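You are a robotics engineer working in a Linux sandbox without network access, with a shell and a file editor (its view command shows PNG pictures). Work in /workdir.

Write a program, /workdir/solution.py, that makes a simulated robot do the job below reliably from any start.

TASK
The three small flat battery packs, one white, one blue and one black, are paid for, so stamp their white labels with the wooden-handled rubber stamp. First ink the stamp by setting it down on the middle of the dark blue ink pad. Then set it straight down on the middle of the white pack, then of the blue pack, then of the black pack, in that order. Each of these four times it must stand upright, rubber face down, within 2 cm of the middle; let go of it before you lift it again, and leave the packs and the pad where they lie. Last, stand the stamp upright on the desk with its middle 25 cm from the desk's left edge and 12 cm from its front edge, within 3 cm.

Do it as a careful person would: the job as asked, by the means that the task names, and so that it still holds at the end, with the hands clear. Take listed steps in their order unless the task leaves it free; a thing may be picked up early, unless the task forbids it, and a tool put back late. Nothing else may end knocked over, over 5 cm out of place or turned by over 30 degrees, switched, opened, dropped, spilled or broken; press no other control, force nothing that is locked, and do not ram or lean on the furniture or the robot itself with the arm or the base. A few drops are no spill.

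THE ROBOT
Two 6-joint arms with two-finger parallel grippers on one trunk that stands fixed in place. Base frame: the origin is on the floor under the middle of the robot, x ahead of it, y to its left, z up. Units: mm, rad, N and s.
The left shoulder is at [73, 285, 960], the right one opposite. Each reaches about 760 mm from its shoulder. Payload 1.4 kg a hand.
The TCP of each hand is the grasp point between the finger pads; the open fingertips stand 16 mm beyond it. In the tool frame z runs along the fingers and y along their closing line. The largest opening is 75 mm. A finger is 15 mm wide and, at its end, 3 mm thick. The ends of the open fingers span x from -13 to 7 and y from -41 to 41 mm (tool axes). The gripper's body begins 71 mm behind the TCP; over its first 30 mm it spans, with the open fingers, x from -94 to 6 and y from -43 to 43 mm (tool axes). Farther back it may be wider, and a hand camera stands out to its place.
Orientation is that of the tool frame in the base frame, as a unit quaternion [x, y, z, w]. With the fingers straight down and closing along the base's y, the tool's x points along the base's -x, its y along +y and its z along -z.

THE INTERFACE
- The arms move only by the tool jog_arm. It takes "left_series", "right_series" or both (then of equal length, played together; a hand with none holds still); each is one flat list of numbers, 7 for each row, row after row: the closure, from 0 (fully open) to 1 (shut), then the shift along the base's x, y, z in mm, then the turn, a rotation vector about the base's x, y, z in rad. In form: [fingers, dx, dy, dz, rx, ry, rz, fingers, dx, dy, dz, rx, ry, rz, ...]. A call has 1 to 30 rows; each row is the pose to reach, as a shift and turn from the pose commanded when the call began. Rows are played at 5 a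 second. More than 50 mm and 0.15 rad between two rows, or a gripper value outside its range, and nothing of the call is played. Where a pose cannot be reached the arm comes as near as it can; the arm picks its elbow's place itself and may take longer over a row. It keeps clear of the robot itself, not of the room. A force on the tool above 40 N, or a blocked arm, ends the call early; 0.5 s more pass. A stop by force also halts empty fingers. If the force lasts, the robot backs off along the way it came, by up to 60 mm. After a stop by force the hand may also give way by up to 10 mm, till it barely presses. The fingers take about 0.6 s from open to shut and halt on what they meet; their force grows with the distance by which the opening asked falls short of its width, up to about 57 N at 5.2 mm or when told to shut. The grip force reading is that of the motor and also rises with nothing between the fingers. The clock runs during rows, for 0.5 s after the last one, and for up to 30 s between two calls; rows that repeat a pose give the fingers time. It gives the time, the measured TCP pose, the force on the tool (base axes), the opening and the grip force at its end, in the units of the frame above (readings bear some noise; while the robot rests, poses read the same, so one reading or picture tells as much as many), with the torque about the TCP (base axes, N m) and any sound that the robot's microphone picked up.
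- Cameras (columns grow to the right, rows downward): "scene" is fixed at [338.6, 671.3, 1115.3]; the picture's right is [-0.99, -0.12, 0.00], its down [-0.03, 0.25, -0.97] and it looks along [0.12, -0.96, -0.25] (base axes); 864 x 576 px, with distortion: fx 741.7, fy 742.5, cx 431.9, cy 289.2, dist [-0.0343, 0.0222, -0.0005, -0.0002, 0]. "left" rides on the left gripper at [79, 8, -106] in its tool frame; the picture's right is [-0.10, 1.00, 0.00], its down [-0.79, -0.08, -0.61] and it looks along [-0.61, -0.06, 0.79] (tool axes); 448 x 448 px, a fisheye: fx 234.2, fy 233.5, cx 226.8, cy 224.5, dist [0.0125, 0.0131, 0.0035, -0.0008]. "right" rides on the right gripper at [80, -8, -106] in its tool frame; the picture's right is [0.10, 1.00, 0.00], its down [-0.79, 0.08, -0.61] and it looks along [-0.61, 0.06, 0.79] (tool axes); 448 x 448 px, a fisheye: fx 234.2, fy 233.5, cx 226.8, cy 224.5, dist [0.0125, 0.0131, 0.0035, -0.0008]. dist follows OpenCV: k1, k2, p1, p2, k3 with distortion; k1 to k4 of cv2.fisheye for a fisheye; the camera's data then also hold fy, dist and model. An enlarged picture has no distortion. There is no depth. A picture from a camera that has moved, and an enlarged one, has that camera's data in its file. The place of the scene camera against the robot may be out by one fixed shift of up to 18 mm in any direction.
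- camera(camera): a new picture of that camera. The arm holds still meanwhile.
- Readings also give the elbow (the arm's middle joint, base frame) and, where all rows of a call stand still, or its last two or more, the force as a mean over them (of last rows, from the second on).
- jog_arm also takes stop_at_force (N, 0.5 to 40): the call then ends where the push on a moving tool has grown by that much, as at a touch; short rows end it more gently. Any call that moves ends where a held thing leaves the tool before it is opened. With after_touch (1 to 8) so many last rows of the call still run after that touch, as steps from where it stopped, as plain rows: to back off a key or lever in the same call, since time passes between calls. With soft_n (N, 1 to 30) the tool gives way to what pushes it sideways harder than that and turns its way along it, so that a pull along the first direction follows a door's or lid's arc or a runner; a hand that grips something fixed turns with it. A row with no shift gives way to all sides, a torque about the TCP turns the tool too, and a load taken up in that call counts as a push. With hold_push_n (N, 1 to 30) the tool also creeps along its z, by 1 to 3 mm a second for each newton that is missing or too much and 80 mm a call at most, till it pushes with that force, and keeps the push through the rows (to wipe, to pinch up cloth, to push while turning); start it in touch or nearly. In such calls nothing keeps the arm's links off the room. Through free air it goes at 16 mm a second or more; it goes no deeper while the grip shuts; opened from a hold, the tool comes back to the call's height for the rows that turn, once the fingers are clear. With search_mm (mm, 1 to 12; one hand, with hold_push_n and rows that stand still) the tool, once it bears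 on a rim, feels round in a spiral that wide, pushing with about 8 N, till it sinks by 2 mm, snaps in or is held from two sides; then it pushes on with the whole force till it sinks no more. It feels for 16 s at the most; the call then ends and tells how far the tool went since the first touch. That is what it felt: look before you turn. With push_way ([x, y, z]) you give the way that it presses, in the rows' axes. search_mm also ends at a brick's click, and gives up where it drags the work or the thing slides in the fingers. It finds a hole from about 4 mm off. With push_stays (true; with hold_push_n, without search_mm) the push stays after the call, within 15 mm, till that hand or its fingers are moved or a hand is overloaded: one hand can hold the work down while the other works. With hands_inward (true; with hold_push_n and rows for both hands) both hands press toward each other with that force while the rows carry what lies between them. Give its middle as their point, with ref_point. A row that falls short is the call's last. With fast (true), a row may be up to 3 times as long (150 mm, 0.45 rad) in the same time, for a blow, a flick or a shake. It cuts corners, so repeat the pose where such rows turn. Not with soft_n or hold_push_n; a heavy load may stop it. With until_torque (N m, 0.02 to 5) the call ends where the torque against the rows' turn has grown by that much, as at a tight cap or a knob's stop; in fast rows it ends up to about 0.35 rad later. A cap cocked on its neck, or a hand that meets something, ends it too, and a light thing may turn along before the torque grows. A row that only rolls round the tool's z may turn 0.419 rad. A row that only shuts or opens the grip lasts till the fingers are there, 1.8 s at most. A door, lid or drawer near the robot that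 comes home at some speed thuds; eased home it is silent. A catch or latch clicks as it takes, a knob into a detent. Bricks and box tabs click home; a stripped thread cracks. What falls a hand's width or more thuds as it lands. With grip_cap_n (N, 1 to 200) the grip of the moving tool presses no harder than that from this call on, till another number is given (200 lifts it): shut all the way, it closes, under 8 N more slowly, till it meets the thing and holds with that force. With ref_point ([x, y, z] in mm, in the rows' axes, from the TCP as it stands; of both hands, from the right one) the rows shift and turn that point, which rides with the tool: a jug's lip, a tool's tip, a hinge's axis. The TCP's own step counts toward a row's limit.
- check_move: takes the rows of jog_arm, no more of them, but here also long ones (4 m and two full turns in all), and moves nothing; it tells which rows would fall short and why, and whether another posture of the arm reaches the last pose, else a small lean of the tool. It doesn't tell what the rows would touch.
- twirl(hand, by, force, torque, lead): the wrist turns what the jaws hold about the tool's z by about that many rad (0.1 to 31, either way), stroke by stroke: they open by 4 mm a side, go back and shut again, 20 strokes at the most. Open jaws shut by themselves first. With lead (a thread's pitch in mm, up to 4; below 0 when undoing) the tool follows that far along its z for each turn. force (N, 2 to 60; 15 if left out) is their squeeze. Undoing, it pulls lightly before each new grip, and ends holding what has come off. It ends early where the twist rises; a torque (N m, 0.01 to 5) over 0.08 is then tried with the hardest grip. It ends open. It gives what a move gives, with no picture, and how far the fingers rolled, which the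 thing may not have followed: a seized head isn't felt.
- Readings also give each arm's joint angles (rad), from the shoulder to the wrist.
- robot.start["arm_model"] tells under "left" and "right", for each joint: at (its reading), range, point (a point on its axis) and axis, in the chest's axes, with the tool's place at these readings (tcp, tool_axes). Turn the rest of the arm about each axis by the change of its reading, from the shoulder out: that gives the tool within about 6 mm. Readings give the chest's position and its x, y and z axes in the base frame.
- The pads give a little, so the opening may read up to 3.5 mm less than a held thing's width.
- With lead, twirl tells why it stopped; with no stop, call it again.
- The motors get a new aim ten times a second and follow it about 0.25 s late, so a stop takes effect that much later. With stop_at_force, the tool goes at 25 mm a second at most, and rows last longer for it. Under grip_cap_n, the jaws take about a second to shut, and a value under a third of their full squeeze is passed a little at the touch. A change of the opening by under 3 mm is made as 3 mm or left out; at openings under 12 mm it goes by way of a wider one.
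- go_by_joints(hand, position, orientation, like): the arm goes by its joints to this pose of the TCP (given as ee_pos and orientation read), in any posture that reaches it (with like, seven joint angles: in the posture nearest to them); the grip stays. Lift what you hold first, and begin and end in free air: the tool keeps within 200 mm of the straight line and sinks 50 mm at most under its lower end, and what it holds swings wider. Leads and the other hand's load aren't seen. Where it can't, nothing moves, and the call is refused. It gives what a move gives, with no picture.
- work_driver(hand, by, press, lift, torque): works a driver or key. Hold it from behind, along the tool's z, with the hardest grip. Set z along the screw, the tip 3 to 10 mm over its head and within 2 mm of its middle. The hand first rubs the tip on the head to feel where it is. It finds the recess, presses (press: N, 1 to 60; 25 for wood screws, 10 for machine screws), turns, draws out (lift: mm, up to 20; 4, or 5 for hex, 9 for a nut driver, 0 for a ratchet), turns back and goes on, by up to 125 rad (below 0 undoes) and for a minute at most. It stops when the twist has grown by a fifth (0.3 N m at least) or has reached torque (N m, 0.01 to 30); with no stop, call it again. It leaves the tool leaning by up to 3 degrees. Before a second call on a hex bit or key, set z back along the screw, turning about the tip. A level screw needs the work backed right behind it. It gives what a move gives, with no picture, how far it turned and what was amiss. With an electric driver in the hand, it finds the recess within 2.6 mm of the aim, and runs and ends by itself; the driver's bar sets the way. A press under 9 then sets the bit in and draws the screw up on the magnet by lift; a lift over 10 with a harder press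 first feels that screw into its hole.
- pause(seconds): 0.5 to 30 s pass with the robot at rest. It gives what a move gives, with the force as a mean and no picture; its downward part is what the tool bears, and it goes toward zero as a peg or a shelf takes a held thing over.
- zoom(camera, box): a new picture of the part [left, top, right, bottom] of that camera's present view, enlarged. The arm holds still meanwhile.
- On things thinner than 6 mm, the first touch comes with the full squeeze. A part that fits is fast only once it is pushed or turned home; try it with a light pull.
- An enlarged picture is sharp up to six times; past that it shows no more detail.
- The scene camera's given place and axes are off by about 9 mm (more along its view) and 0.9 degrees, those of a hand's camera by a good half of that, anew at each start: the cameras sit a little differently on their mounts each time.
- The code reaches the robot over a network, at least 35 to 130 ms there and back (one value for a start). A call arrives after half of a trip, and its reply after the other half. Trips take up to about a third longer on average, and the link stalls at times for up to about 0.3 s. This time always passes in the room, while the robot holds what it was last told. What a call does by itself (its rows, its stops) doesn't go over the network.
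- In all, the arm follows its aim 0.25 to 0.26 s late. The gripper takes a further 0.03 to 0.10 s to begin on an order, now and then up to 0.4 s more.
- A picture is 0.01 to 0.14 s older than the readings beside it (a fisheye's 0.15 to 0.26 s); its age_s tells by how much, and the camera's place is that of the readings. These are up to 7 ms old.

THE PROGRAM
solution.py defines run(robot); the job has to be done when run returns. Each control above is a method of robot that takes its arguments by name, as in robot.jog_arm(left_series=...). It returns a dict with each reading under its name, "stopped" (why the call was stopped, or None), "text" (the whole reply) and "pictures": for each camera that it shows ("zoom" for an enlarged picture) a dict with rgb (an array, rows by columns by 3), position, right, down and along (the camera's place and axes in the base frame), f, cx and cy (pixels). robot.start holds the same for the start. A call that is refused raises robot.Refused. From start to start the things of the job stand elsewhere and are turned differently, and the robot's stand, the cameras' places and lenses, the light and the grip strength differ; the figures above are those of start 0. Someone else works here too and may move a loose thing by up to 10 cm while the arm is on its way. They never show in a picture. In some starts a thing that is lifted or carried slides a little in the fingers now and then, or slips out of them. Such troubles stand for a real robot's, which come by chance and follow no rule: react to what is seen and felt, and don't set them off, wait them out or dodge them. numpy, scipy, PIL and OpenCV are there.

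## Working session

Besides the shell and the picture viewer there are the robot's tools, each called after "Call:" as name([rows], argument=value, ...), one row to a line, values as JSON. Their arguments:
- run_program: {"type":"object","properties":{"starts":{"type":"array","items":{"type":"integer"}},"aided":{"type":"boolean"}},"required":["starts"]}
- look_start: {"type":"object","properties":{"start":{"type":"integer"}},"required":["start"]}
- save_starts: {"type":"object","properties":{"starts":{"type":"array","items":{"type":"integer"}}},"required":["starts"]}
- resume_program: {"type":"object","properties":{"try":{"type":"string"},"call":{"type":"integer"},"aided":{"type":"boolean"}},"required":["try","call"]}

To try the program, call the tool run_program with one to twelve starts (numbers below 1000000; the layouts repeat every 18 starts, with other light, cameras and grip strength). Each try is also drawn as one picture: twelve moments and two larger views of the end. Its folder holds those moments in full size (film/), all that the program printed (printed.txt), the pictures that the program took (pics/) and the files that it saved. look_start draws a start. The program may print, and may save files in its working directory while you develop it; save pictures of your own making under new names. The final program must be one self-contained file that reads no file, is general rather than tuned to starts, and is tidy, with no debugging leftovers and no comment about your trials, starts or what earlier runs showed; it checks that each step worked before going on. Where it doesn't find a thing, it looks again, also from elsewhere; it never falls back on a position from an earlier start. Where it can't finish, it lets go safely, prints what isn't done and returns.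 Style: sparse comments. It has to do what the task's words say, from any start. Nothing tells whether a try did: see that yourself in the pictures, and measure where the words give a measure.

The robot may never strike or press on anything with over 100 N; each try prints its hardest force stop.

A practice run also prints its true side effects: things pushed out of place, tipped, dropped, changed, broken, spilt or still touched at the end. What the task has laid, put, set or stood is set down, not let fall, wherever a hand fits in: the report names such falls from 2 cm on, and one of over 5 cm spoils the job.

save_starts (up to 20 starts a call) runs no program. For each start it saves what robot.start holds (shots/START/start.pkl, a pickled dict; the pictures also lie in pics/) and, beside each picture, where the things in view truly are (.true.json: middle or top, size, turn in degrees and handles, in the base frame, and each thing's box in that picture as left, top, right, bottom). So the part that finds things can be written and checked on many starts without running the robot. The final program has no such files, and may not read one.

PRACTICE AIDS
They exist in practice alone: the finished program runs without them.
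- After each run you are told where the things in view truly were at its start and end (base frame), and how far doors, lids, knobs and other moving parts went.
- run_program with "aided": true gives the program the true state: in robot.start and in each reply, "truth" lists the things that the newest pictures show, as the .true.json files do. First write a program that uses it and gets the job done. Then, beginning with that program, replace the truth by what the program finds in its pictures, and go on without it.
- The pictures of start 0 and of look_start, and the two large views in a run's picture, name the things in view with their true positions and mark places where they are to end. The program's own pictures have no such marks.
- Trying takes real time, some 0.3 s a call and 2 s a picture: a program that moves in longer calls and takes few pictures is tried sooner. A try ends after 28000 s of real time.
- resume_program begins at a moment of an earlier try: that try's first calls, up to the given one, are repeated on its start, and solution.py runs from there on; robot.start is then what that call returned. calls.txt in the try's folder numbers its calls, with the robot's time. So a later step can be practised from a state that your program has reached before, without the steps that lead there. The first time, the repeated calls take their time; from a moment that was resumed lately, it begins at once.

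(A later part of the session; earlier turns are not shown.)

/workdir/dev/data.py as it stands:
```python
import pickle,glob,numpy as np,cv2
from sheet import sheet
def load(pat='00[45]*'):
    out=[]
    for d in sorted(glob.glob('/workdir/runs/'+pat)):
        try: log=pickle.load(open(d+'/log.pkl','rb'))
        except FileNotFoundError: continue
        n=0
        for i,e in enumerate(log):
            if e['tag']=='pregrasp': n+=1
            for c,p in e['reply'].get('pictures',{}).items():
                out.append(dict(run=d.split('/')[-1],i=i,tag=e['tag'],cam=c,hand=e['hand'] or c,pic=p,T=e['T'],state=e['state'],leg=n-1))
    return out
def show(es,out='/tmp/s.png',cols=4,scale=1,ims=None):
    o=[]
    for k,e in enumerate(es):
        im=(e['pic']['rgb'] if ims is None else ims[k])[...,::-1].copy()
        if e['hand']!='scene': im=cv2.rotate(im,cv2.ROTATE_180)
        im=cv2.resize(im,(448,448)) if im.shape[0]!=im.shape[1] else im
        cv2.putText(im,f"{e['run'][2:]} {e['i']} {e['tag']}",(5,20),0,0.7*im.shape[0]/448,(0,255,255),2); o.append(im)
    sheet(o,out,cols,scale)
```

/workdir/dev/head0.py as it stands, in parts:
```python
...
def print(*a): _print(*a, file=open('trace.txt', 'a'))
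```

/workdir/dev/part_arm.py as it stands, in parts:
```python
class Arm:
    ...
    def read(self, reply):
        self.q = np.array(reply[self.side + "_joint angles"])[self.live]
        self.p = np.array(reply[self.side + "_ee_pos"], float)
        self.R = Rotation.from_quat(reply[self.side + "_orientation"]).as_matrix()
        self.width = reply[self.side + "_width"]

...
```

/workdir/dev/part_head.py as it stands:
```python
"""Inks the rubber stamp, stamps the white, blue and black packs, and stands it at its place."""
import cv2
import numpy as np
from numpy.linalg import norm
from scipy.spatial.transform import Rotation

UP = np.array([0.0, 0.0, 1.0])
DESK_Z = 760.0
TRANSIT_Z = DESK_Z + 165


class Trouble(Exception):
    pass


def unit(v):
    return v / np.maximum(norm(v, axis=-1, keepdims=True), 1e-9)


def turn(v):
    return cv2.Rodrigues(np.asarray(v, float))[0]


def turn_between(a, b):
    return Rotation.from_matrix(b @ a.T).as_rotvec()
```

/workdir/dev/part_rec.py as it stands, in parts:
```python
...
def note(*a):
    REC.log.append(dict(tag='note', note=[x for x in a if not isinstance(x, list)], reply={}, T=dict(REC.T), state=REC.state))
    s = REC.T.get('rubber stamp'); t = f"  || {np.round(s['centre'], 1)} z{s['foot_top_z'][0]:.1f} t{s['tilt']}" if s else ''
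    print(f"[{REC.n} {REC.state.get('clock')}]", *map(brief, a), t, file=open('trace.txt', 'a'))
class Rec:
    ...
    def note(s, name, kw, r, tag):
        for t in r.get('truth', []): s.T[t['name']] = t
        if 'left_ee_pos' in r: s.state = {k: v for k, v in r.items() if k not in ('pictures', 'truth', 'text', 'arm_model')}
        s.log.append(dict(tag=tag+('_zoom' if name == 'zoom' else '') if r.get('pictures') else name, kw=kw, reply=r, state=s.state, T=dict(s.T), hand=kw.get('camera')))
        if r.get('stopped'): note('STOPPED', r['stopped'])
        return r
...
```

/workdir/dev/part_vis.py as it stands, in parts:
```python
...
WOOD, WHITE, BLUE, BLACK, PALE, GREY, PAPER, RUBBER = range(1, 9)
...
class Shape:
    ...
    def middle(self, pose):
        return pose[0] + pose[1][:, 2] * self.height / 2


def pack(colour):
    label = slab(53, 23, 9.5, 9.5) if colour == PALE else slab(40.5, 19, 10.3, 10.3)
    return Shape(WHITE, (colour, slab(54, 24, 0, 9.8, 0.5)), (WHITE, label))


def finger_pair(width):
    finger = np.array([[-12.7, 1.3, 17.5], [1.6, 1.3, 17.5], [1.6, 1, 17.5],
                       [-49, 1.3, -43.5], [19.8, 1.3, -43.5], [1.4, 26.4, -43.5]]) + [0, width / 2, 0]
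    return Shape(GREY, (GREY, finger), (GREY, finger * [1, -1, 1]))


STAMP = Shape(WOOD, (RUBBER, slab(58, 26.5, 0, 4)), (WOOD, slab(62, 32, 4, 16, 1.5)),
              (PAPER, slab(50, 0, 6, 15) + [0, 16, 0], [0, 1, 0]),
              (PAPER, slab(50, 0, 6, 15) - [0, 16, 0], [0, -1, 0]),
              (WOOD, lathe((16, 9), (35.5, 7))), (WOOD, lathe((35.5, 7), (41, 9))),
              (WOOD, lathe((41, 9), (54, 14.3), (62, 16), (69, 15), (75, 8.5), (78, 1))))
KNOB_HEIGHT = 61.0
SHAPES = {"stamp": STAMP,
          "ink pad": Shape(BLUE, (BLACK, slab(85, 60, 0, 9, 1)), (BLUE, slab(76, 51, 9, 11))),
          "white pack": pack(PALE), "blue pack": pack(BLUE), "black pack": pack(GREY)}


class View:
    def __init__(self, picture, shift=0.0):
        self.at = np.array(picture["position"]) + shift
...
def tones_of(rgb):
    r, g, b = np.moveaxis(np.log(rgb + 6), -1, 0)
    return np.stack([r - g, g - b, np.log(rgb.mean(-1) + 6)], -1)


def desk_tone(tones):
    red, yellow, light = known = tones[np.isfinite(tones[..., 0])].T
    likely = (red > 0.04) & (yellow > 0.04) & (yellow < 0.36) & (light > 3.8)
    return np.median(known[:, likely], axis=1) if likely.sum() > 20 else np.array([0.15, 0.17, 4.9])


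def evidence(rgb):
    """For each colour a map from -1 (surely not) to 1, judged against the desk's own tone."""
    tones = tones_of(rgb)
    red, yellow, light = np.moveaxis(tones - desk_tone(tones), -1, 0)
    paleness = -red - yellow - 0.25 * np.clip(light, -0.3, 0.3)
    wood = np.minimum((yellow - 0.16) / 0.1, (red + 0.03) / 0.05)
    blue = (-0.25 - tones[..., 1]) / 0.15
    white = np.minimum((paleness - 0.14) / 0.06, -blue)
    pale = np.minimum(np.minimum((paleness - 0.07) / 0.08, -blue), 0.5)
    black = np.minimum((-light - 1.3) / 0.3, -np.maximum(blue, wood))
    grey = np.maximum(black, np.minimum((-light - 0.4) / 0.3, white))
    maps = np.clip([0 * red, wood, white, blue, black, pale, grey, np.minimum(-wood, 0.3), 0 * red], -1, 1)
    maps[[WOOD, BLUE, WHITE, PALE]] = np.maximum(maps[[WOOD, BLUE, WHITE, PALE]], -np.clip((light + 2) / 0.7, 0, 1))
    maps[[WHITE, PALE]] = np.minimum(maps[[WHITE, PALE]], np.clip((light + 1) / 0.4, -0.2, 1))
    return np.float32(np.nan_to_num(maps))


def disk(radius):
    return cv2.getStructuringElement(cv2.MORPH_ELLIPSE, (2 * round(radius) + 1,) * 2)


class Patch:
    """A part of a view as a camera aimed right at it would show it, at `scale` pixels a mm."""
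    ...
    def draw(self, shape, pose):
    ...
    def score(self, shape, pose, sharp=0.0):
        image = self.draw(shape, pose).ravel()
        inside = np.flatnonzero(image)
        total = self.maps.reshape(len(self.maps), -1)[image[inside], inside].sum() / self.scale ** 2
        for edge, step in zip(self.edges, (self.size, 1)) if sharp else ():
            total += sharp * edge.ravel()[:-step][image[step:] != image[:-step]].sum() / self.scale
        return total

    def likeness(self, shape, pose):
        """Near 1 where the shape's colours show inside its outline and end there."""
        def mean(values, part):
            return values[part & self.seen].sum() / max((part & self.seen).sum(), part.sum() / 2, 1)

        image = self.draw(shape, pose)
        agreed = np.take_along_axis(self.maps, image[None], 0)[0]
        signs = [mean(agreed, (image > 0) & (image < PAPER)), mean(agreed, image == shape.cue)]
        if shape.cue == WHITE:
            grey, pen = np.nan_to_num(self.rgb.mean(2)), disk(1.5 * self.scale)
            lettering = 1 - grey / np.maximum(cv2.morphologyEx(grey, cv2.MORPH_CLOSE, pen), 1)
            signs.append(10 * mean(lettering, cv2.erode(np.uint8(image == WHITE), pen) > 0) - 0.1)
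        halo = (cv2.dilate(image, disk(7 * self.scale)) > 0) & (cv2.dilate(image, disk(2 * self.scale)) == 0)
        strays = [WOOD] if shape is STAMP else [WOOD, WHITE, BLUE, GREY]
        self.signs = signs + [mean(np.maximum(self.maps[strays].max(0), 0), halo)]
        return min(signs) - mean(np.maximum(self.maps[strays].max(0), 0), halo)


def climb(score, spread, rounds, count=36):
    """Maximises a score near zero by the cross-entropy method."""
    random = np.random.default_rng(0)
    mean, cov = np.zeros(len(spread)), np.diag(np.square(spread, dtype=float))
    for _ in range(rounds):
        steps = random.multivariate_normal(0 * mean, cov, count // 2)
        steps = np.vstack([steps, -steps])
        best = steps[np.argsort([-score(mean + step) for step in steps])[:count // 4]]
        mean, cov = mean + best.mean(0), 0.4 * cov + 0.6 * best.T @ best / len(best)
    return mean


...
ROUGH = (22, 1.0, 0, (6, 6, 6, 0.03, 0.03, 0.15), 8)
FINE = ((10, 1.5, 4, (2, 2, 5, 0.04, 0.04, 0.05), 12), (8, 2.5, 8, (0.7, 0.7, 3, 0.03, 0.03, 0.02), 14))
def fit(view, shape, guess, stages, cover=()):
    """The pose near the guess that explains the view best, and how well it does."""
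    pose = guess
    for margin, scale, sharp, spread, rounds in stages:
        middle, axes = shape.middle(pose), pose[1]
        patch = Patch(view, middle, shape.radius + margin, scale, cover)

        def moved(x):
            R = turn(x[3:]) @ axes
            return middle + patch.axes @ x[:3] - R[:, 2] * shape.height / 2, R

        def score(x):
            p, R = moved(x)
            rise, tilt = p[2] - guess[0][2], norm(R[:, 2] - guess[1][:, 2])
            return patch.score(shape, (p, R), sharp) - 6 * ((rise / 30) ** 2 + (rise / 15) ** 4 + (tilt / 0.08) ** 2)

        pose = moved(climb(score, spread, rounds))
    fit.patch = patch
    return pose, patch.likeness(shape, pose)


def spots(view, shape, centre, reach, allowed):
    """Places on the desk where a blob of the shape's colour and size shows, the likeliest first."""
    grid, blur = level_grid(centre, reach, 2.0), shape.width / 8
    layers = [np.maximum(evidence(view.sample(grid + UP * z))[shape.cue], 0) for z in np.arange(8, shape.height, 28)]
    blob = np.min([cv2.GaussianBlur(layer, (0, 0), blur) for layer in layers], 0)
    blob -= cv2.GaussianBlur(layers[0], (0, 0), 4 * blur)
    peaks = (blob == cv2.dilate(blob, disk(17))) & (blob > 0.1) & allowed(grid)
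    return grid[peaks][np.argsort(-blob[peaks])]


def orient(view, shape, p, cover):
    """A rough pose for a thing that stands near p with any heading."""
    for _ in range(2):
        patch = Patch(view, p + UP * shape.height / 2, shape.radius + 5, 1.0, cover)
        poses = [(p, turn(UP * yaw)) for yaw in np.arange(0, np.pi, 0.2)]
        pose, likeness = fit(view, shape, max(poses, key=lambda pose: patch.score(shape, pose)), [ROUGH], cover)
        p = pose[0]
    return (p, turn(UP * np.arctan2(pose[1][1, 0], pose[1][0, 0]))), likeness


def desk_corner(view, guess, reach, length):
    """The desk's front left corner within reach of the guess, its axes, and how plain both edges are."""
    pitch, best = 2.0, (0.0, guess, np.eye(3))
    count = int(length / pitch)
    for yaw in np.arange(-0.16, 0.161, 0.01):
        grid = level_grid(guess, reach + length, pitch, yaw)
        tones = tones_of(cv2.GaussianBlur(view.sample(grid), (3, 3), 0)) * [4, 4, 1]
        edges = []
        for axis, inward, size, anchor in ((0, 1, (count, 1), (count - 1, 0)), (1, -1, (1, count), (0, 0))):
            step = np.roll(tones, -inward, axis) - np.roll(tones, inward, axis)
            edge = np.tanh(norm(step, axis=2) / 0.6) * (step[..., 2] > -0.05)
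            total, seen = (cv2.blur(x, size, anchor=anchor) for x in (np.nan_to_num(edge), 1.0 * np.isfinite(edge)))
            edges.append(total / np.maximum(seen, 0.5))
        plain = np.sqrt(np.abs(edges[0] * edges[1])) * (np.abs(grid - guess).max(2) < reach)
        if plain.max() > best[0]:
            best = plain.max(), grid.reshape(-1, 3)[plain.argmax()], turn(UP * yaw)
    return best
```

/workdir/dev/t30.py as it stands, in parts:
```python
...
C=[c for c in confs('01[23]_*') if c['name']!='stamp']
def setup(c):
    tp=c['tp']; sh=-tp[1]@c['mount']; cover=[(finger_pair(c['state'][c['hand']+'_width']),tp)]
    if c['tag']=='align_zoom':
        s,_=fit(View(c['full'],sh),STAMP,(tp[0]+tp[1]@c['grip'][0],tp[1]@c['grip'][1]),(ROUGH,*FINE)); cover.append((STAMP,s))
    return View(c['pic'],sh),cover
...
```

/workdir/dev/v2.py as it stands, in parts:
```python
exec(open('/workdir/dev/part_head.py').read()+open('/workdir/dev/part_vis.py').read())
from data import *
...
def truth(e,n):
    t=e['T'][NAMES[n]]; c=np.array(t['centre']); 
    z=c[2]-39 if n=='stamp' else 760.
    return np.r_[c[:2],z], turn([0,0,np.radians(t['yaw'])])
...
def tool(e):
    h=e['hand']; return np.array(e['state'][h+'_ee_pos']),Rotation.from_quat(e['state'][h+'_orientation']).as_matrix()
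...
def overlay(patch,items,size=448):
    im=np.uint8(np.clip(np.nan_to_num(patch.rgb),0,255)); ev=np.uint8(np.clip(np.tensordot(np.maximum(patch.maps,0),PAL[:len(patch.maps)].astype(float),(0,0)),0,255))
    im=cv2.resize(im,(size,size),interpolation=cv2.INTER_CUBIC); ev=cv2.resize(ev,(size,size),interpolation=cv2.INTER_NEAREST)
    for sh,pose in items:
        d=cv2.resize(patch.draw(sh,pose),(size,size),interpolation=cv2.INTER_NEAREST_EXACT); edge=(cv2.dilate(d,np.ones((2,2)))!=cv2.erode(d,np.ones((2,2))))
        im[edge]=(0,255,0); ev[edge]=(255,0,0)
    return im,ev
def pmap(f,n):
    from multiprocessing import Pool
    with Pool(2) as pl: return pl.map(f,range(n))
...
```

View /tmp/s.png

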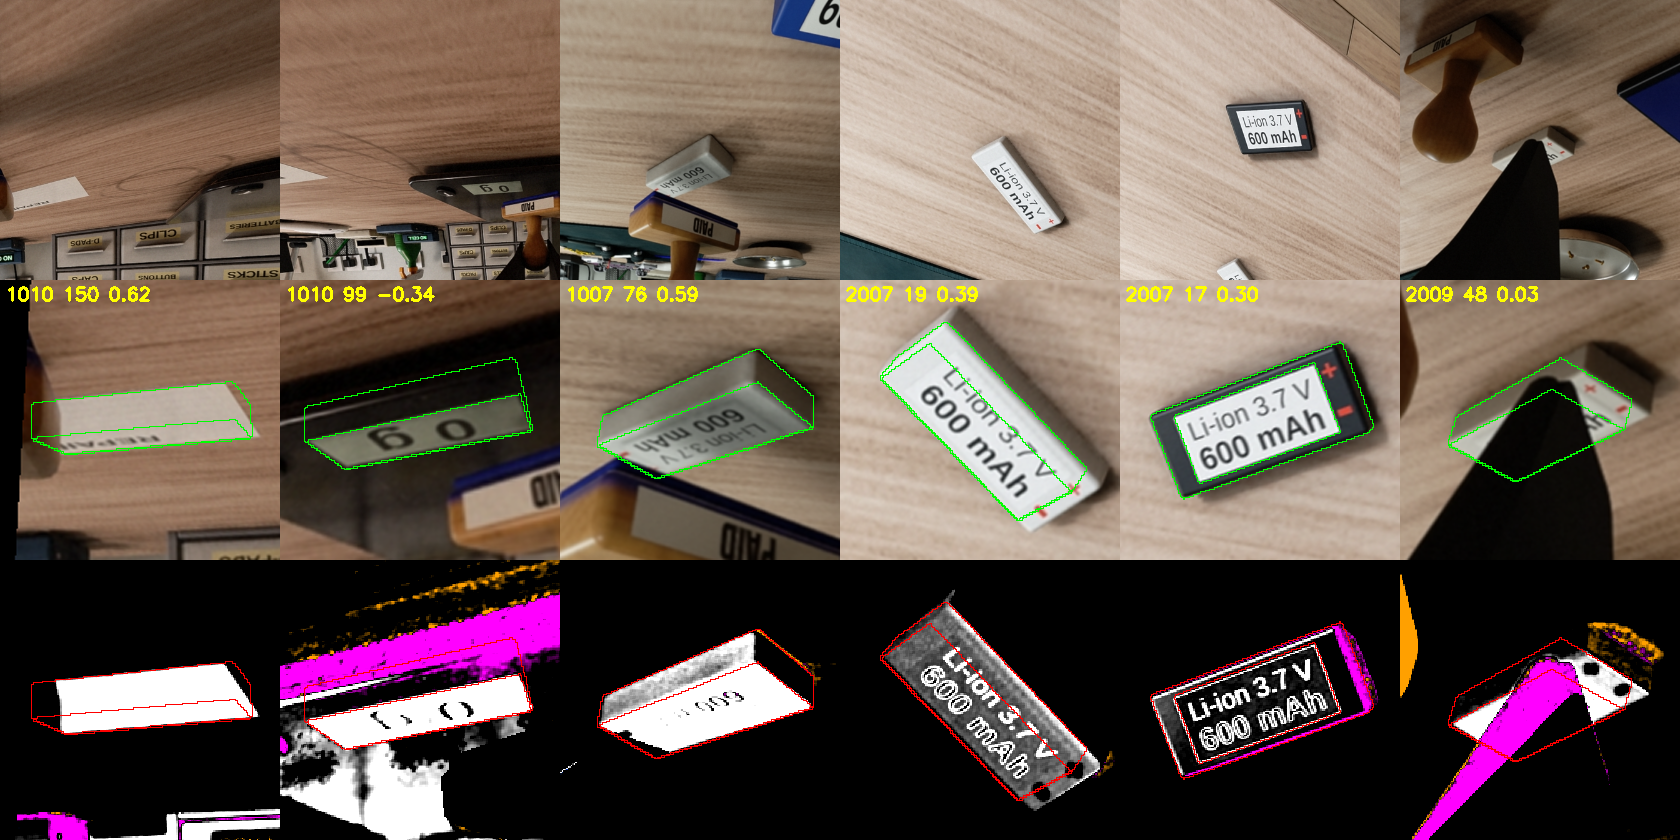

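```bash
cd /workdir/dev; cat > t37.py <<'E'
from t33 import *
S=[c for c in W if c['who']=='blue pack' and c['hand']=='right']+[c for c in H if c['name']=='blue pack' and c['l']>.3]
def one(k):
    c=S[k]; sh=SHAPES['blue pack']
    if 'who' in c: tp=tool(c); v=View(c['pic'],-tp[1]@c['mount']); cover=[(finger_pair(75),tp)]; g=orient(v,sh,c['p'],cover)[0]
    else: v,cover=t30.setup(c); g=c['guess']
    pose,l=fit(v,sh,g,FINE,cover); P=fit.patch; im=P.draw(sh,pose); t=tones_of(P.rgb); d=desk_tone(t)
    lab=t[(cv2.erode(np.uint8(im==WHITE),disk(3))>0)&P.seen]; lab=np.median(lab[lab[:,2]>np.percentile(lab[:,2],55)],0)
    rel=t-d; pal=-rel[...,0]-rel[...,1]-0.25*np.clip(rel[...,2],-.3,.3); out=(cv2.dilate(im,disk(12))==0)&P.seen
    r=lab-d
    return c['run'][-4:],'who' in c,d,lab,-r[0]-r[1],r[2],np.percentile(pal[out],[50,90])
R=pmap(one,len(S))
for r in sorted(R,key=lambda r:r[4]): print(r[0],int(r[1]),np.round(r[2],2),np.round(r[3],2),'pale',round(r[4],2),'dl',round(r[5],2),np.round(r[6],2))
E
python t37.py
```

```text
2004 1 [0.13 0.15 5.18] [0.01 0.02 5.44] pale 0.24 dl 0.27 [0.   0.03]
1009 1 [0.17 0.23 5.11] [0.04 0.1  5.46] pale 0.26 dl 0.35 [-0.    0.03]
2005 1 [0.14 0.18 5.17] [0.   0.04 5.47] pale 0.27 dl 0.3 [0.   0.05]
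2014 1 [0.12 0.12 5.  ] [-0.03  0.    5.37] pale 0.27 dl 0.37 [0.01 0.03]
2012 1 [0.13 0.13 5.09] [-0.02  0.01  5.43] pale 0.27 dl 0.34 [-0.    0.03]
2006 1 [0.17 0.18 5.2 ] [0.03 0.05 5.5 ] pale 0.27 dl 0.3 [0.   0.06]
2019 1 [0.15 0.14 4.97] [-0.01  0.01  5.31] pale 0.29 dl 0.34 [-0.    0.03]
1009 1 [0.18 0.24 5.04] [0.04 0.1  5.43] pale 0.29 dl 0.39 [-0.01  0.02]
2008 1 [0.16 0.14 4.96] [-0.    0.01  5.35] pale 0.29 dl 0.39 [-0.    0.03]
2015 1 [0.17 0.2  5.11] [0.03 0.05 5.44] pale 0.29 dl 0.33 [-0.    0.03]
1004 0 [0.16 0.16 4.93] [-0.01  0.04  4.94] pale 0.29 dl 0.02 [-0.01  0.02]
2005 1 [0.15 0.19 5.17] [0.   0.04 5.5 ] pale 0.29 dl 0.34 [0.   0.05]
1007 0 [0.15 0.17 4.71] [-0.02  0.05  4.66] pale 0.3 dl -0.04 [-0.02  0.02]
2017 1 [0.13 0.17 5.16] [-0.02  0.02  5.52] pale 0.3 dl 0.36 [0.   0.03]
2020 1 [0.15 0.17 5.17] [-0.    0.02  5.55] pale 0.3 dl 0.37 [0.01 0.04]
2016 1 [0.19 0.19 5.05] [0.03 0.05 5.4 ] pale 0.3 dl 0.36 [-0.    0.03]
2002 1 [0.14 0.15 5.12] [-0.02  0.    5.48] pale 0.31 dl 0.36 [0.   0.04]
2007 1 [0.16 0.13 4.84] [-0.01 -0.    5.29] pale 0.31 dl 0.45 [-0.    0.03]
2001 1 [0.16 0.21 4.96] [0.01 0.05 5.31] pale 0.31 dl 0.35 [-0.    0.04]
2021 1 [0.15 0.12 4.68] [-0.04 -0.01  5.13] pale 0.32 dl 0.45 [-0.    0.02]
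2015 1 [0.19 0.21 5.06] [0.03 0.05 5.43] pale 0.32 dl 0.36 [-0.    0.04]
t300 0 [0.2  0.21 4.93] [0.02 0.06 5.21] pale 0.32 dl 0.28 [-0.01  0.04]
2021 1 [0.15 0.12 4.66] [-0.04 -0.01  5.14] pale 0.32 dl 0.48 [-0.    0.02]
1001 0 [0.17 0.18 4.7 ] [-0.01  0.04  5.02] pale 0.32 dl 0.32 [-0.01  0.02]
1003 0 [0.17 0.12 4.73] [-0.02 -0.02  5.12] pale 0.32 dl 0.39 [-0.01  0.03]
1006 0 [0.19 0.17 4.95] [0.01 0.03 5.07] pale 0.32 dl 0.13 [-0.01  0.04]
2020 1 [0.17 0.18 4.95] [-0.    0.03  5.43] pale 0.32 dl 0.48 [-0.    0.03]
1000 0 [0.18 0.21 4.73] [0.   0.06 5.1 ] pale 0.33 dl 0.37 [-0.02  0.02]
2011 1 [0.22 0.18 4.91] [0.04 0.03 5.34] pale 0.33 dl 0.43 [-0.    0.02]
2000 1 [0.2  0.21 4.99] [0.03 0.05 5.36] pale 0.33 dl 0.37 [-0.    0.05]
2010 1 [0.19 0.16 4.9 ] [0.01 0.01 5.29] pale 0.33 dl 0.39 [-0.    0.04]
2002 1 [0.16 0.17 5.06] [-0.02  0.01  5.44] pale 0.33 dl 0.39 [0.   0.05]
t301 0 [0.22 0.18 4.79] [0.03 0.04 5.17] pale 0.33 dl 0.38 [-0.01  0.03]
1002 0 [0.17 0.21 4.76] [-0.01  0.06  4.98] pale 0.33 dl 0.22 [-0.01  0.04]
2003 1 [0.2  0.16 4.93] [0.01 0.02 5.34] pale 0.33 dl 0.41 [0.   0.03]
1008 0 [0.19 0.17 4.78] [0.   0.02 5.18] pale 0.33 dl 0.39 [-0.01  0.06]
1010 1 [0.22 0.2  4.95] [0.04 0.04 5.33] pale 0.33 dl 0.38 [-0.01  0.04]
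2009 1 [0.15 0.17 4.84] [-0.04  0.02  5.26] pale 0.33 dl 0.42 [-0.    0.02]
1011 0 [0.19 0.17 4.76] [-0.01  0.03  4.68] pale 0.34 dl -0.08 [-0.    0.04]
2003 1 [0.2  0.17 4.89] [0.01 0.02 5.32] pale 0.34 dl 0.44 [0.   0.02]
2011 1 [0.22 0.19 4.79] [0.04 0.03 5.24] pale 0.34 dl 0.45 [-0.    0.02]
2001 1 [0.19 0.22 4.86] [0.01 0.06 5.31] pale 0.34 dl 0.45 [-0.    0.03]
1008 0 [0.2  0.17 4.61] [0.   0.02 5.  ] pale 0.34 dl 0.39 [-0.01  0.05]
2000 1 [0.2  0.22 5.03] [0.03 0.05 5.43] pale 0.34 dl 0.4 [-0.    0.05]
2010 1 [0.2  0.16 4.85] [0.   0.01 5.29] pale 0.34 dl 0.43 [-0.    0.04]
1005 0 [0.21 0.18 4.89] [0.02 0.03 5.14] pale 0.34 dl 0.24 [-0.01  0.04]
2013 1 [0.18 0.18 4.73] [-0.01  0.03  5.24] pale 0.35 dl 0.5 [-0.    0.03]
1005 0 [0.21 0.18 4.81] [0.02 0.03 5.27] pale 0.35 dl 0.46 [-0.01  0.04]
2018 1 [0.22 0.21 4.83] [0.03 0.05 5.27] pale 0.35 dl 0.44 [-0.    0.03]
2013 1 [0.22 0.23 4.24] [-0.02  0.04  4.77] pale 0.43 dl 0.54 [-0.01  0.05]
```

```bash
cd /workdir/dev; cat > t38.py <<'E'
from t33 import *
for r,i,n in [('2007',19,'white pack'),('2007',17,'black pack')]:
    c=[c for c in W if c['run'].endswith(r) and c['i']==i][0]; sh=SHAPES[n]
    tp=tool(c); v=View(c['pic'],-tp[1]@c['mount']); cover=[(finger_pair(75),tp)]; g=orient(v,sh,c['p'],cover)[0]
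    pose,l=fit(v,sh,g,FINE,cover); P=fit.patch; im=P.draw(sh,pose); t=tones_of(P.rgb); d=desk_tone(t)
    lab=t[(cv2.erode(np.uint8(im==WHITE),disk(3))>0)&P.seen]; lab=np.median(lab[lab[:,2]>np.percentile(lab[:,2],55)],0); print(d,lab)
E
python t38.py
```

```text
[0.10728455 0.10414028 5.188552  ] [-0.01175737 -0.0075736   5.4790874 ]
[0.10127068 0.0877471  5.205942  ] [-0.01179814 -0.00912929  5.4811196 ]
```

```bash
cd /workdir/dev; grep -l "moved" ../runs/*/trace.txt; cat > t39.py <<'E'
from v2 import *
for d in sorted(glob.glob('/workdir/runs/*')):
    try: log=pickle.load(open(d+'/log.pkl','rb'))
    except Exception: continue
    first={};mv={};closed=False
    for e in log[:700]:
        st=e.get('state') or {}
        if min(st.get('left_width',75),st.get('right_width',75))<60: closed=True
        for n,t in e['T'].items():
            if n=='rubber stamp' and closed: continue
            if 'centre' not in t: continue
            first.setdefault(n,np.array(t['centre'])); x=norm(np.array(t['centre'])-first[n])
            if x>8: mv[n]=round(x)
    big=[(e['note'][0],np.round(e['note'][3] if e['note'][0]=='take' else e['note'][2]).tolist()) for e in log[:700] if e['tag']=='note' and ((e['note'][0]=='take' and norm(e['note'][3])>25) or (e['note'][0]=='held' and norm(e['note'][2])>4))]
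    if mv or big: print(d[14:],mv,big[:4])
E
python t39.py; ls ../runs/013_start1000 ../runs/013_start1000/film; head -c 600 ../runs/013_start1000/calls.txt
```

```text
../runs/005_start0/trace.txt
../runs/005_start10/trace.txt
../runs/005_start11/trace.txt
../runs/005_start12/trace.txt
../runs/005_start2/trace.txt
../runs/005_start3/trace.txt
../runs/005_start4/trace.txt
../runs/005_start5/trace.txt
../runs/005_start6/trace.txt
../runs/005_start7/trace.txt
../runs/005_start8/trace.txt
../runs/005_start9/trace.txt
../runs/007_start14/trace.txt
../runs/009_start13/trace.txt
../runs/009_start14/trace.txt
../runs/010_start200/trace.txt
../runs/010_start201/trace.txt
../runs/010_start202/trace.txt
../runs/010_start203/trace.txt
../runs/010_start204/trace.txt
../runs/010_start205/trace.txt
../runs/010_start206/trace.txt
../runs/010_start207/trace.txt
../runs/013_start1000:
calls.txt
film
film.png
log.pkl
pics
printed.txt
solution.py
trace.txt

../runs/013_start1000/film:
00_0s.png
01_14s.png
02_25s.png
03_41s.png
04_54s.png
05_66s.png
06_78s.png
07_90s.png
08_101s.png
09_122s.png
10_137s.png
11_149s.png
1 3.0 s jog_arm
2 8.3 s jog_arm
3 8.4 s camera
4 14.2 s jog_arm
5 16.5 s jog_arm
6 16.6 s camera
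7 16.8 s camera
8 17.1 s zoom
9 17.8 s zoom
10 18.8 s zoom
11 19.8 s zoom
12 20.5 s zoom
13 22.9 s jog_arm
14 22.9 s camera
15 23.0 s zoom
16 24.7 s jog_arm
17 24.8 s camera
18 24.9 s zoom
19 27.0 s jog_arm
20 27.1 s camera
21 27.1 s zoom
22 28.7 s jog_arm
23 30.2 s jog_arm
24 32.4 s jog_arm
25 32.5 s camera
26 32.9 s zoom
27 34.9 s jog_arm
28 35.8 s jog_arm
29 36.8 s jog_arm
30 37.9 s jog_arm
31 39.7 s jog_arm
32 41.3 s jog_arm
33 42.7 s jog_arm
34 44.4 s jog_arm
35 44.5 s camera
36 44.5 s zoom
37Traceback (most recent call last):
  File "/workdir/dev/t39.py", line 9, in <module>
    for n,t in e['T'].items():
               ~^^^^^
KeyError: 'T'
```

```bash
cd /workdir/dev; sed -i "s/e\['T'\].items()/e.get('T',{}).items()/" t39.py; sed -i "s/if e\['tag'\]=='note' and (/if e.get('tag')=='note' and len(e['note'])>3 and (/" t39.py; python t39.py 2>&1 | tail -20; grep -h "moved" ../runs/010_start20[01]/trace.txt | head -4
```

```text
013_start1010 {} [('held', [-4.0, 2.0, 3.0])]
014_start1009 {'brass screw': 25} []
014_start1010 {'brass screw': 25} []
014_start2000 {'brass screw': 17} []
014_start2001 {'brass screw': 25} []
014_start2003 {'brass screw': 17} []
014_start2004 {'brass screw': 25} []
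014_start2005 {'brass screw': 17} []
014_start2006 {'brass screw': 28} []
014_start2007 {'brass screw': 25} []
014_start2008 {'brass screw': 17} []
014_start2009 {'brass screw': 16} []
015_start2010 {'brass screw': 17} []
015_start2012 {'brass screw': 37} []
015_start2013 {'brass screw': 18} []
015_start2014 {'brass screw': 17} []
015_start2017 {'brass screw': 25} []
015_start2018 {'brass screw': 25} []
015_start2019 {'brass screw': 17} []
015_start2020 {'brass screw': 25} []
  AFTER [ 1. -1.] 0 [771.0, 849.0] target moved [0. 0. 0.]
  AFTER [ 2. -1.] 0 [770.0, 848.0] target moved [0. 0. 0.]
  AFTER [3. 2.] 0 [770.0, 848.0] target moved [0. 0. 0.]
  AFTER [2. 1.] 0 [770.0, 848.0] target moved [0. 0. 0.]
```

```bash
cd /workdir/dev; python - <<'E'
s=open('part_vis.py').read()
s=s.replace('''    tones = tones_of(rgb)
    red, yellow, light = np.moveaxis(tones - desk_tone(tones), -1, 0)
    paleness = -red - yellow - 0.25 * np.clip(light, -0.3, 0.3)
''','''    tones = tones_of(rgb)
    desk = desk_tone(tones)
    red, yellow, light = np.moveaxis(tones - desk, -1, 0)
    washed_out = np.interp(desk[2], [4.85, 5.2], [1, 1.4])
    paleness = -washed_out * (red + yellow) - 0.25 * np.clip(light, -0.3, 0.3)
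''')
s=s.replace('''    maps[[WOOD, BLUE, WHITE, PALE]] = np.maximum(maps[[WOOD, BLUE, WHITE, PALE]], -np.clip((light + 2) / 0.7, 0, 1))
    maps[[WHITE, PALE]] = np.minimum(maps[[WHITE, PALE]], np.clip((light + 1) / 0.4, -0.2, 1))
''','''    hued, bright = [WOOD, BLUE, WHITE, PALE], [WHITE, PALE]
    maps[hued] = np.maximum(maps[hued], -np.clip((light + 2) / 0.7, 0, 1))
    maps[bright] = np.minimum(maps[bright], np.clip((light + 1) / 0.4, -0.2, 1))
''')
a=s.index('    def likeness(self'); b=s.index('def climb(')
s=s[:a].rstrip()+'\n\n\n'+s[b:]
s=s.replace('"""The pose near the guess that explains the view best, and how well it does."""','"""The pose near the guess that explains the view best."""')
s=s.replace('''    fit.patch = patch
    return pose, patch.likeness(shape, pose)
''','''    return pose


def likeness(view, shape, pose, cover=(), strict=False):
    """Near 1 where the shape's colours show inside its outline and end there.

    A pack must also bear lettering and, if strict, the red signs of its poles.
    """
    patch = Patch(view, shape.middle(pose), shape.radius + 8, 2.5, cover)
    image, seen, rgb = patch.draw(shape, pose), patch.seen, np.nan_to_num(patch.rgb)

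    def mean(values, part):
        return values[part & seen].sum() / max((part & seen).sum(), part.sum() / 2, 1)

    agreed = np.take_along_axis(patch.maps, image[None], 0)[0]
    signs = [mean(agreed, (image > 0) & (image < PAPER)), mean(agreed, image == shape.cue)]
    if shape.cue == WHITE:
        paper = cv2.morphologyEx(rgb.mean(2), cv2.MORPH_CLOSE, disk(4))
        label = cv2.erode(np.uint8(image == WHITE), disk(4)) > 0
        signs.append(10 * mean(1 - rgb.mean(2) / np.maximum(paper, 1), label) - 0.1)
        if strict:
            red, yellow, _ = tones_of(cv2.GaussianBlur(rgb, (0, 0), 1) + 10)[(image > 0) & seen].T
            signs.append(np.sum(red - np.maximum(yellow, 0) > 0.13) / 40)
    halo = (cv2.dilate(image, disk(17)) > 0) & (cv2.dilate(image, disk(5)) == 0)
    likeness.signs = signs
    return min(signs) - mean(np.maximum(patch.maps[shape.cue], 0), halo)
''')
a=s.index('def orient('); b=s.index('def desk_corner(')
s=s[:a]+'''def upright(pose):
    return pose[0], turn(UP * np.arctan2(pose[1][1, 0], pose[1][0, 0]))


def orient(view, shape, p, cover):
    """A rough pose for a thing that stands near p with any heading."""
    for _ in range(2):
        patch = Patch(view, p + UP * shape.height / 2, shape.radius + 5, 1.0, cover)
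        poses = [(p, turn(UP * yaw)) for yaw in np.arange(0, np.pi, 0.2)]
        pose = fit(view, shape, max(poses, key=lambda pose: patch.score(shape, pose)), [ROUGH], cover)
        p = pose[0]
    return upright(pose)


def recognise(view, name, p, R, cover):
    """The name and pose of what lies near p, if it is that thing or one of its kin. R may be unknown."""
    best = SURE, None, None
    for kin in PACKS if name in PACKS else [name]:
        shape = SHAPES[kin]
        pose = fit(view, shape, orient(view, shape, p, cover) if R is None else (p, R), (ROUGH, *FINE), cover)
        afloat = max(abs(pose[0][2] - DESK_Z + 5) - 22, 0) / 30
        grade = likeness(view, shape, pose, cover, R is None or norm(pose[0] - p) > 45) - afloat
        note('recognise', kin, p, pose, grade, afloat, *likeness.signs)
        if grade > best[0]:
            best = grade, kin, pose
    return best[1:]


'''+s[b:]
s=s.replace('''          "white pack": pack(PALE), "blue pack": pack(BLUE), "black pack": pack(GREY)}
''','''          "white pack": pack(PALE), "blue pack": pack(BLUE), "black pack": pack(GREY)}
PACKS = ("white pack", "blue pack", "black pack")
SURE = 0.3
''')
open('part_vis.py','w').write(s)
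E
cat > t40.py <<'E'
from t27 import *
import t30,v2
NOTES=[]
v2.note=lambda *a: NOTES.append(a)
H=[c for c in t30.C if c['tag']=='align_zoom']
def one(k):
    NOTES.clear()
    if k<len(C):
        c=C[k]; tp=tool(c); v=View(c['pic'],-tp[1]@c['mount']); cover=[(finger_pair(75),tp)] if c['name']!='stamp' else ()
        r=recognise(v,c['name'],c['p'],None,cover)
    else:
        c=H[k-len(C)]; v,cover=t30.setup(c); r=recognise(v,c['name'],*c['guess'],cover)
    return r,list(NOTES)
if __name__=='__main__':
    pickle.dump(pmap(one,len(C)+len(H)),open('/tmp/o40.pkl','wb'))
E
cat > t41.py <<'E'
from t40 import *
O=pickle.load(open('/tmp/o40.pkl','rb'))
from collections import defaultdict
G=defaultdict(list)
for c,((name,pose),notes) in zip(C+H,O):
    sv='who' in c; top=max(notes,key=lambda n:n[4]); cam=np.array(c['pic']['position'])
    if sv:
        ds={n:norm((truth(c,n)[0]-top[3][0])[:2]) for n in SHAPES if SHAPES[n].cue==SHAPES[c['name']].cue}; who=min(ds,key=ds.get); who=who if ds[who]<65 else '-'
    else:
        who='-' if c['run'].endswith('1010') and c['name']!='ink pad' or c['l']<.3 else c['name']
        if c['run'].endswith('1008') and c['name']=='white pack' and c['i']<128: who='?'
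    G[sv,c['name'] if who=='-' else '',who,c['hand'] if sv and who!='-' else ''].append(top[4])
    if who!='?' and ((who=='-' and top[4]>0.15) or (who!='-' and (top[1]!=who and top[4]>0.1 or top[4]<0.4 and c['hand']=='right'))): print(c['run'][4:],c['i'],c['hand'],who,'->',top[1],np.round(top[4:],2),round(norm(top[3][0]-cam)))
for k in sorted(G): print(k,len(G[k]),np.round(np.percentile(G[k],[0,10,50,90,100]),2))
E
time python t40.py; python t41.py | head -60
```

```text
multiprocessing.pool.RemoteTraceback: 
"""
Traceback (most recent call last):
  File "/workdir/dev/t40.py", line 12, in one
    c=H[k-len(C)]; v,cover=t30.setup(c); r=recognise(v,c['name'],*c['guess'],cover)
                                           ~~~~~~~~~^^^^^^^^^^^^^^^^^^^^^^^^^^^^^^^
  File "<string>", line 289, in recognise
  File "<string>", line 220, in fit
  File "<string>", line 166, in __init__
  File "<string>", line 179, in draw
ValueError: too many values to unpack (expected 2)
"""

The above exception was the direct cause of the following exception:

Traceback (most recent call last):
  File "/workdir/dev/t40.py", line 15, in <module>
    pickle.dump(pmap(one,len(C)+len(H)),open('/tmp/o40.pkl','wb'))
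                ~~~~^^^^^^^^^^^^^^^^^^^
  File "/workdir/dev/v2.py", line 24, in pmap
    with Pool(2) as pl: return pl.map(f,range(n))
                               ~~~~~~^^^^^^^^^^^^
ValueError: too many values to unpack (expected 2)

real	3m19.279s
user	6m29.484s
sys	0m0.987s
Traceback (most recent call last):
  File "/workdir/dev/t41.py", line 2, in <module>
    O=pickle.load(open('/tmp/o40.pkl','rb'))
                  ~~~~^^^^^^^^^^^^^^^^^^^^^
FileNotFoundError: [Errno 2] No such file or directory: '/tmp/o40.pkl'
```

```bash
cd /workdir/dev; sed -i 's/s,_=fit(View/s=fit(View/' t30.py; time python t40.py; python t41.py | head -60
```

```text
start1010 46 left - -> white pack [0.47 0.   0.49 0.88 1.61 0.9 ] 501
start1010 48 left - -> white pack [0.46 0.   0.49 0.87 1.71 1.3 ] 502
start2000 25 right - -> white pack [0.26 0.   0.43 0.61 0.88 1.52] 581
start2000 35 right - -> stamp [0.15 0.25 0.47 0.47] 541
start2001 59 right - -> white pack [0.35 0.   0.52 0.74 1.26 1.25] 543
start2003 11 right - -> ink pad [0.24 0.   0.24 0.97] 602
start2003 19 right - -> black pack [0.19 0.13 0.87 0.64 0.72 0.32] 692
start2006 43 right - -> black pack [0.47 0.   0.81 0.85 1.96 0.48] 603
start2007 44 left - -> black pack [0.82 0.   0.82 0.99 1.03 4.35] 632
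start2011 19 right - -> white pack [0.19 0.   0.34 0.6  0.24 0.25] 514
start2016 25 right - -> white pack [0.26 0.   0.4  0.66 1.27 1.23] 585
start2016 58 left blue pack -> white pack [0.16 0.   0.18 0.37 0.25 5.22] 654
start2019 29 right - -> white pack [0.22 0.1  0.44 0.69 1.19 0.78] 521
start2021 15 right - -> black pack [0.2  0.   0.82 0.49 0.85 0.2 ] 705
start1010 99 left - -> white pack [0.26 0.   0.4  0.95 1.24] 143
start1010 101 left - -> black pack [ 0.2   0.3   0.7   0.69  1.63 13.8 ] 100
start1010 110 left - -> white pack [0.23 0.   0.62 0.91 0.28] 243
start1010 133 left - -> white pack [0.47 0.   0.63 0.97 0.55] 222
start1010 150 left - -> white pack [0.62 0.   0.62 0.96 0.72] 221
start1010 459 left - -> white pack [0.19 0.33 0.69 0.99 0.63] 201
start1010 562 left - -> white pack [0.22 0.34 0.68 0.99 0.7 ] 203
(False, '', '?', '') 12 [-0.87 -0.84  0.82  0.89  0.89]
(False, '', 'black pack', '') 13 [0.79 0.82 0.88 0.91 0.93]
(False, '', 'blue pack', '') 14 [0.77 0.8  0.88 0.91 0.96]
(False, '', 'ink pad', '') 18 [0.69 0.76 0.82 0.87 0.92]
(False, '', 'white pack', '') 18 [0.51 0.6  0.71 0.78 0.8 ]
(False, 'white pack', '-', '') 100 [-2.29 -1.6  -0.52  0.01  0.62]
(True, '', 'black pack', 'left') 7 [0.72 0.73 0.81 0.86 0.87]
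(True, '', 'black pack', 'right') 39 [0.7  0.78 0.83 0.88 0.92]
(True, '', 'blue pack', 'left') 8 [0.16 0.21 0.41 0.69 0.73]
(True, '', 'blue pack', 'right') 36 [0.82 0.86 0.89 0.93 0.95]
(True, '', 'ink pad', 'left') 9 [0.76 0.8  0.82 0.85 0.86]
(True, '', 'ink pad', 'right') 39 [0.64 0.76 0.82 0.87 0.89]
(True, '', 'stamp', 'left') 10 [-0.3   0.01  0.86  0.89  0.9 ]
(True, '', 'stamp', 'right') 36 [0.88 0.91 0.93 0.95 0.95]
(True, '', 'white pack', 'left') 6 [-0.71 -0.66  0.18  0.41  0.52]
(True, '', 'white pack', 'right') 37 [0.56 0.65 0.75 0.83 0.86]
(True, 'ink pad', '-', '') 42 [-3.1  -2.83 -0.82 -0.01  0.24]
(True, 'stamp', '-', '') 14 [-2.6  -2.44 -1.57 -0.21  0.15]
(True, 'white pack', '-', '') 299 [-1.76 -0.71 -0.36 -0.    0.82]
real	4m12.561s
user	8m19.127s
sys	0m0.779s
```

```bash
cd /workdir/dev; cat > t42.py <<'E'
from t40 import *
O=pickle.load(open('/tmp/o40.pkl','rb'))
ims=[]
for r,i in [('1010',46),('2000',25),('2001',59),('2006',43),('2016',25),('2019',29),('2003',11)]:
    k=[k for k,c in enumerate(C) if c['run'].endswith(r) and c['i']==i][0]; c=C[k]; top=max(O[k][1],key=lambda n:n[4]); sh=SHAPES[top[1]]
    tp=tool(c); v=View(c['pic'],-tp[1]@c['mount']); P=Patch(v,sh.middle(top[3]),sh.radius+8,2.5,[(finger_pair(75),tp)]); a,b=overlay(P,[(sh,top[3])],260)
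    cv2.putText(a,f'{r} {top[1][:5]} {top[4]:.2f}',(5,20),0,0.6,(255,255,0),2); ims.append(np.vstack([cv2.resize(c['pic']['rgb'],(260,260)),a,b])); print(r,np.round(top[3][0]),np.round(np.degrees(norm(top[3][1][:2,2]))))
cv2.imwrite('/tmp/s.png',np.hstack(ims)[...,::-1])
E
python t42.py
```

```text
1010 [698. 275. 774.] 2.0
2000 [ 804. -356.  771.] 6.0
2001 [ 774. -333.  769.] 10.0
2006 [759. 200. 771.] 8.0
2016 [ 797. -392.  771.] 10.0
2019 [ 742. -331.  780.] 9.0
2003 [ 834. -266.  751.] 29.0
```

View /tmp/s.png

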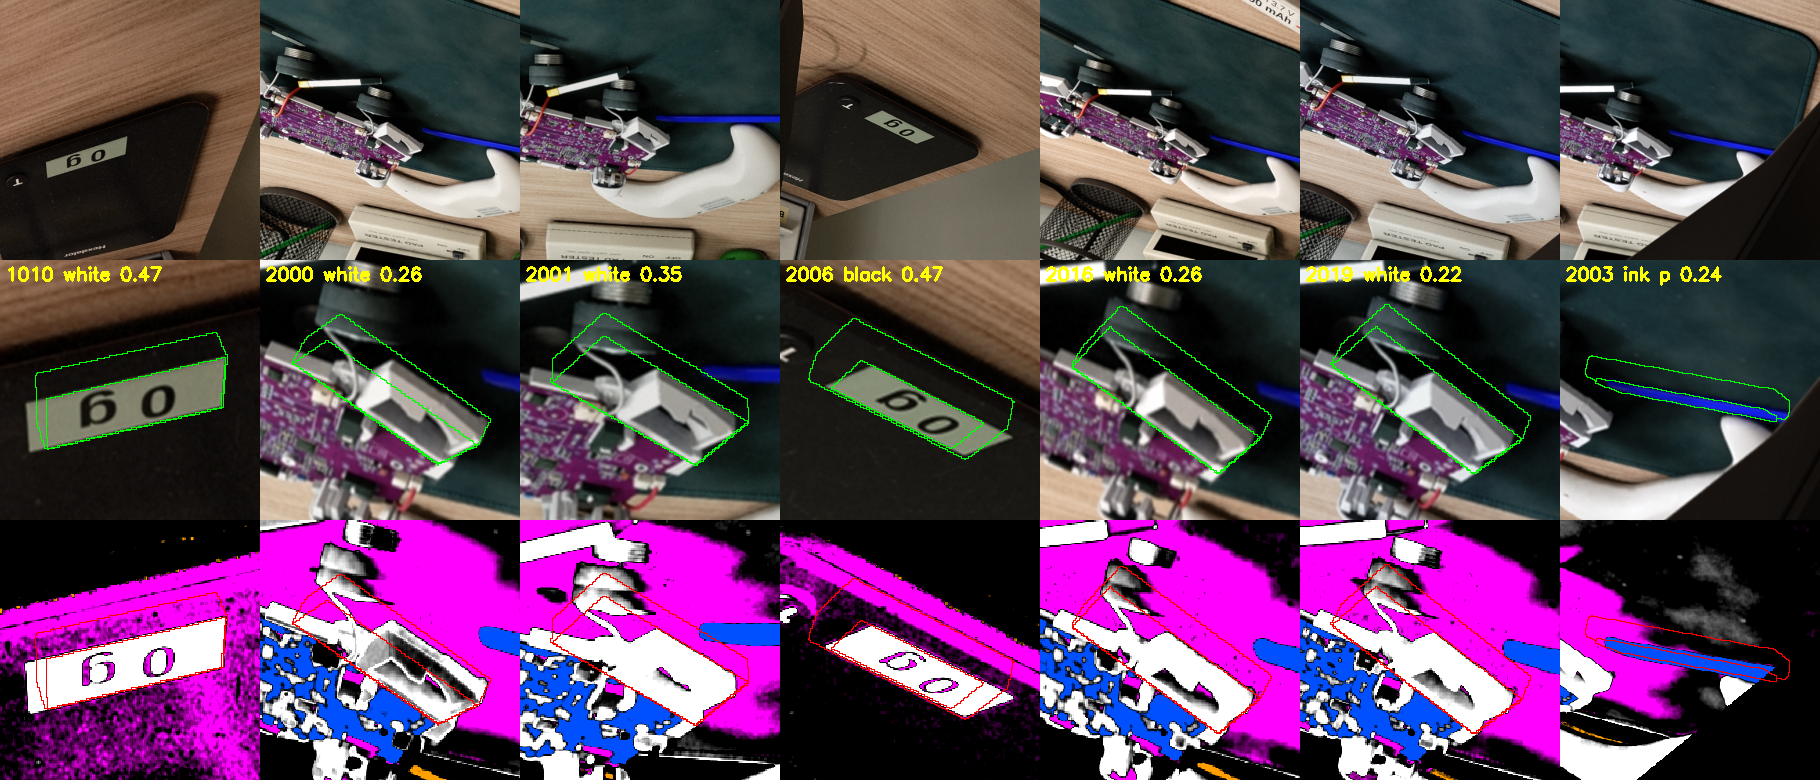

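```bash
cd /workdir/dev; python - <<'E'
s=open('part_vis.py').read()
a=s.index('def likeness('); b=s.index('def spots(')
s=s[:a]+'''def likeness(view, shape, pose, cover=(), strict=False):
    """Near 1 where the shape's colours show inside its outline and end there.

    A pack must bear lettering. Strictly judged, it must show its red signs too, and clutter counts against it.
    """
    patch = Patch(view, shape.middle(pose), shape.radius + 8, 2.5, cover)
    image, seen, rgb = patch.draw(shape, pose), patch.seen, np.nan_to_num(patch.rgb)

    def mean(values, part):
        return values[part & seen].sum() / max((part & seen).sum(), part.sum() / 2, 1)

    agreed = np.take_along_axis(patch.maps, image[None], 0)[0]
    signs = [mean(agreed, (image > 0) & (image < PAPER)), mean(agreed, image == shape.cue)]
    if shape.cue == WHITE:
        paper = cv2.morphologyEx(rgb.mean(2), cv2.MORPH_CLOSE, disk(4))
        label = cv2.erode(np.uint8(image == WHITE), disk(4)) > 0
        signs.append(10 * mean(1 - rgb.mean(2) / np.maximum(paper, 1), label) - 0.1)
        if strict:
            r, g, b = cv2.GaussianBlur(rgb, (0, 0), 1)[(image > 0) & seen].T
            signs.append(np.sum(r - g - np.abs(g - b) > 12 + 0.08 * g) / 40)
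    halo = (cv2.dilate(image, disk(17)) > 0) & (cv2.dilate(image, disk(5)) == 0)
    shown = np.maximum(patch.maps, 0)
    likeness.signs = signs
    return min(signs) - mean(shown[shape.cue] + 0.25 * strict * shown[[WOOD, BLUE, GREY]].max(0), halo)


'''+s[b:]
s=s.replace('SURE = 0.3\n','SURE = 0.35\n')
open('part_vis.py','w').write(s)
E
cat > t43.py <<'E'
from t40 import *
O=pickle.load(open('/tmp/o40.pkl','rb'))
def one(k):
    c=C[k]; tp=tool(c); v=View(c['pic'],-tp[1]@c['mount']); cover=[(finger_pair(75),tp)] if c['name']!='stamp' else (); out=[]
    for n in O[k][1]:
        g=likeness(v,SHAPES[n[1]],n[3],cover,True)-n[5]; out.append((*n[:4],g,n[5],*likeness.signs))
    return O[k][0],out
N=pmap(one,len(C)); pickle.dump(N+O[len(C):],open('/tmp/o43.pkl','wb'))
for n in PACKS:
    x=[max(o[1],key=lambda n:n[4])[-1] for c,o in zip(C,N) if c['who']==n and c['hand']=='right']; print(n,'red',np.round(np.percentile(x,[0,10,50]),2))
E
python t43.py; sed 's/o40/o43/' t41.py > t44.py; python t44.py | grep -v "^(False"
```

```text
white pack red [0.95 1.18 1.75]
blue pack red [0.55 1.04 1.4 ]
black pack red [2.   4.27 4.85]
start2007 44 left - -> black pack [0.82 0.   0.82 0.99 1.03 3.35] 632
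start2016 58 left blue pack -> white pack [0.11 0.   0.18 0.37 0.25 0.52] 654
start1010 99 left - -> white pack [0.26 0.   0.4  0.95 1.24] 143
start1010 101 left - -> black pack [ 0.2   0.3   0.7   0.69  1.63 13.8 ] 100
start1010 110 left - -> white pack [0.23 0.   0.62 0.91 0.28] 243
start1010 133 left - -> white pack [0.47 0.   0.63 0.97 0.55] 222
start1010 150 left - -> white pack [0.62 0.   0.62 0.96 0.72] 221
start1010 459 left - -> white pack [0.19 0.33 0.69 0.99 0.63] 201
start1010 562 left - -> white pack [0.22 0.34 0.68 0.99 0.7 ] 203
(True, '', 'black pack', 'left') 7 [0.72 0.73 0.8  0.84 0.84]
(True, '', 'black pack', 'right') 39 [0.69 0.78 0.83 0.87 0.91]
(True, '', 'blue pack', 'left') 8 [0.11 0.17 0.31 0.59 0.73]
(True, '', 'blue pack', 'right') 36 [0.55 0.83 0.89 0.92 0.94]
(True, '', 'ink pad', 'left') 9 [0.75 0.79 0.82 0.84 0.84]
(True, '', 'ink pad', 'right') 39 [0.6  0.76 0.82 0.87 0.89]
(True, '', 'stamp', 'left') 10 [-0.34 -0.03  0.85  0.88  0.89]
(True, '', 'stamp', 'right') 36 [0.87 0.9  0.93 0.95 0.95]
(True, '', 'white pack', 'left') 6 [-0.8  -0.75  0.16  0.38  0.5 ]
(True, '', 'white pack', 'right') 37 [0.56 0.63 0.75 0.83 0.86]
(True, 'ink pad', '-', '') 42 [-3.1  -2.83 -1.01 -0.11  0.01]
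(True, 'stamp', '-', '') 14 [-2.77 -2.54 -1.66 -0.31  0.13]
(True, 'white pack', '-', '') 299 [-1.76 -0.73 -0.44 -0.1   0.82]
```

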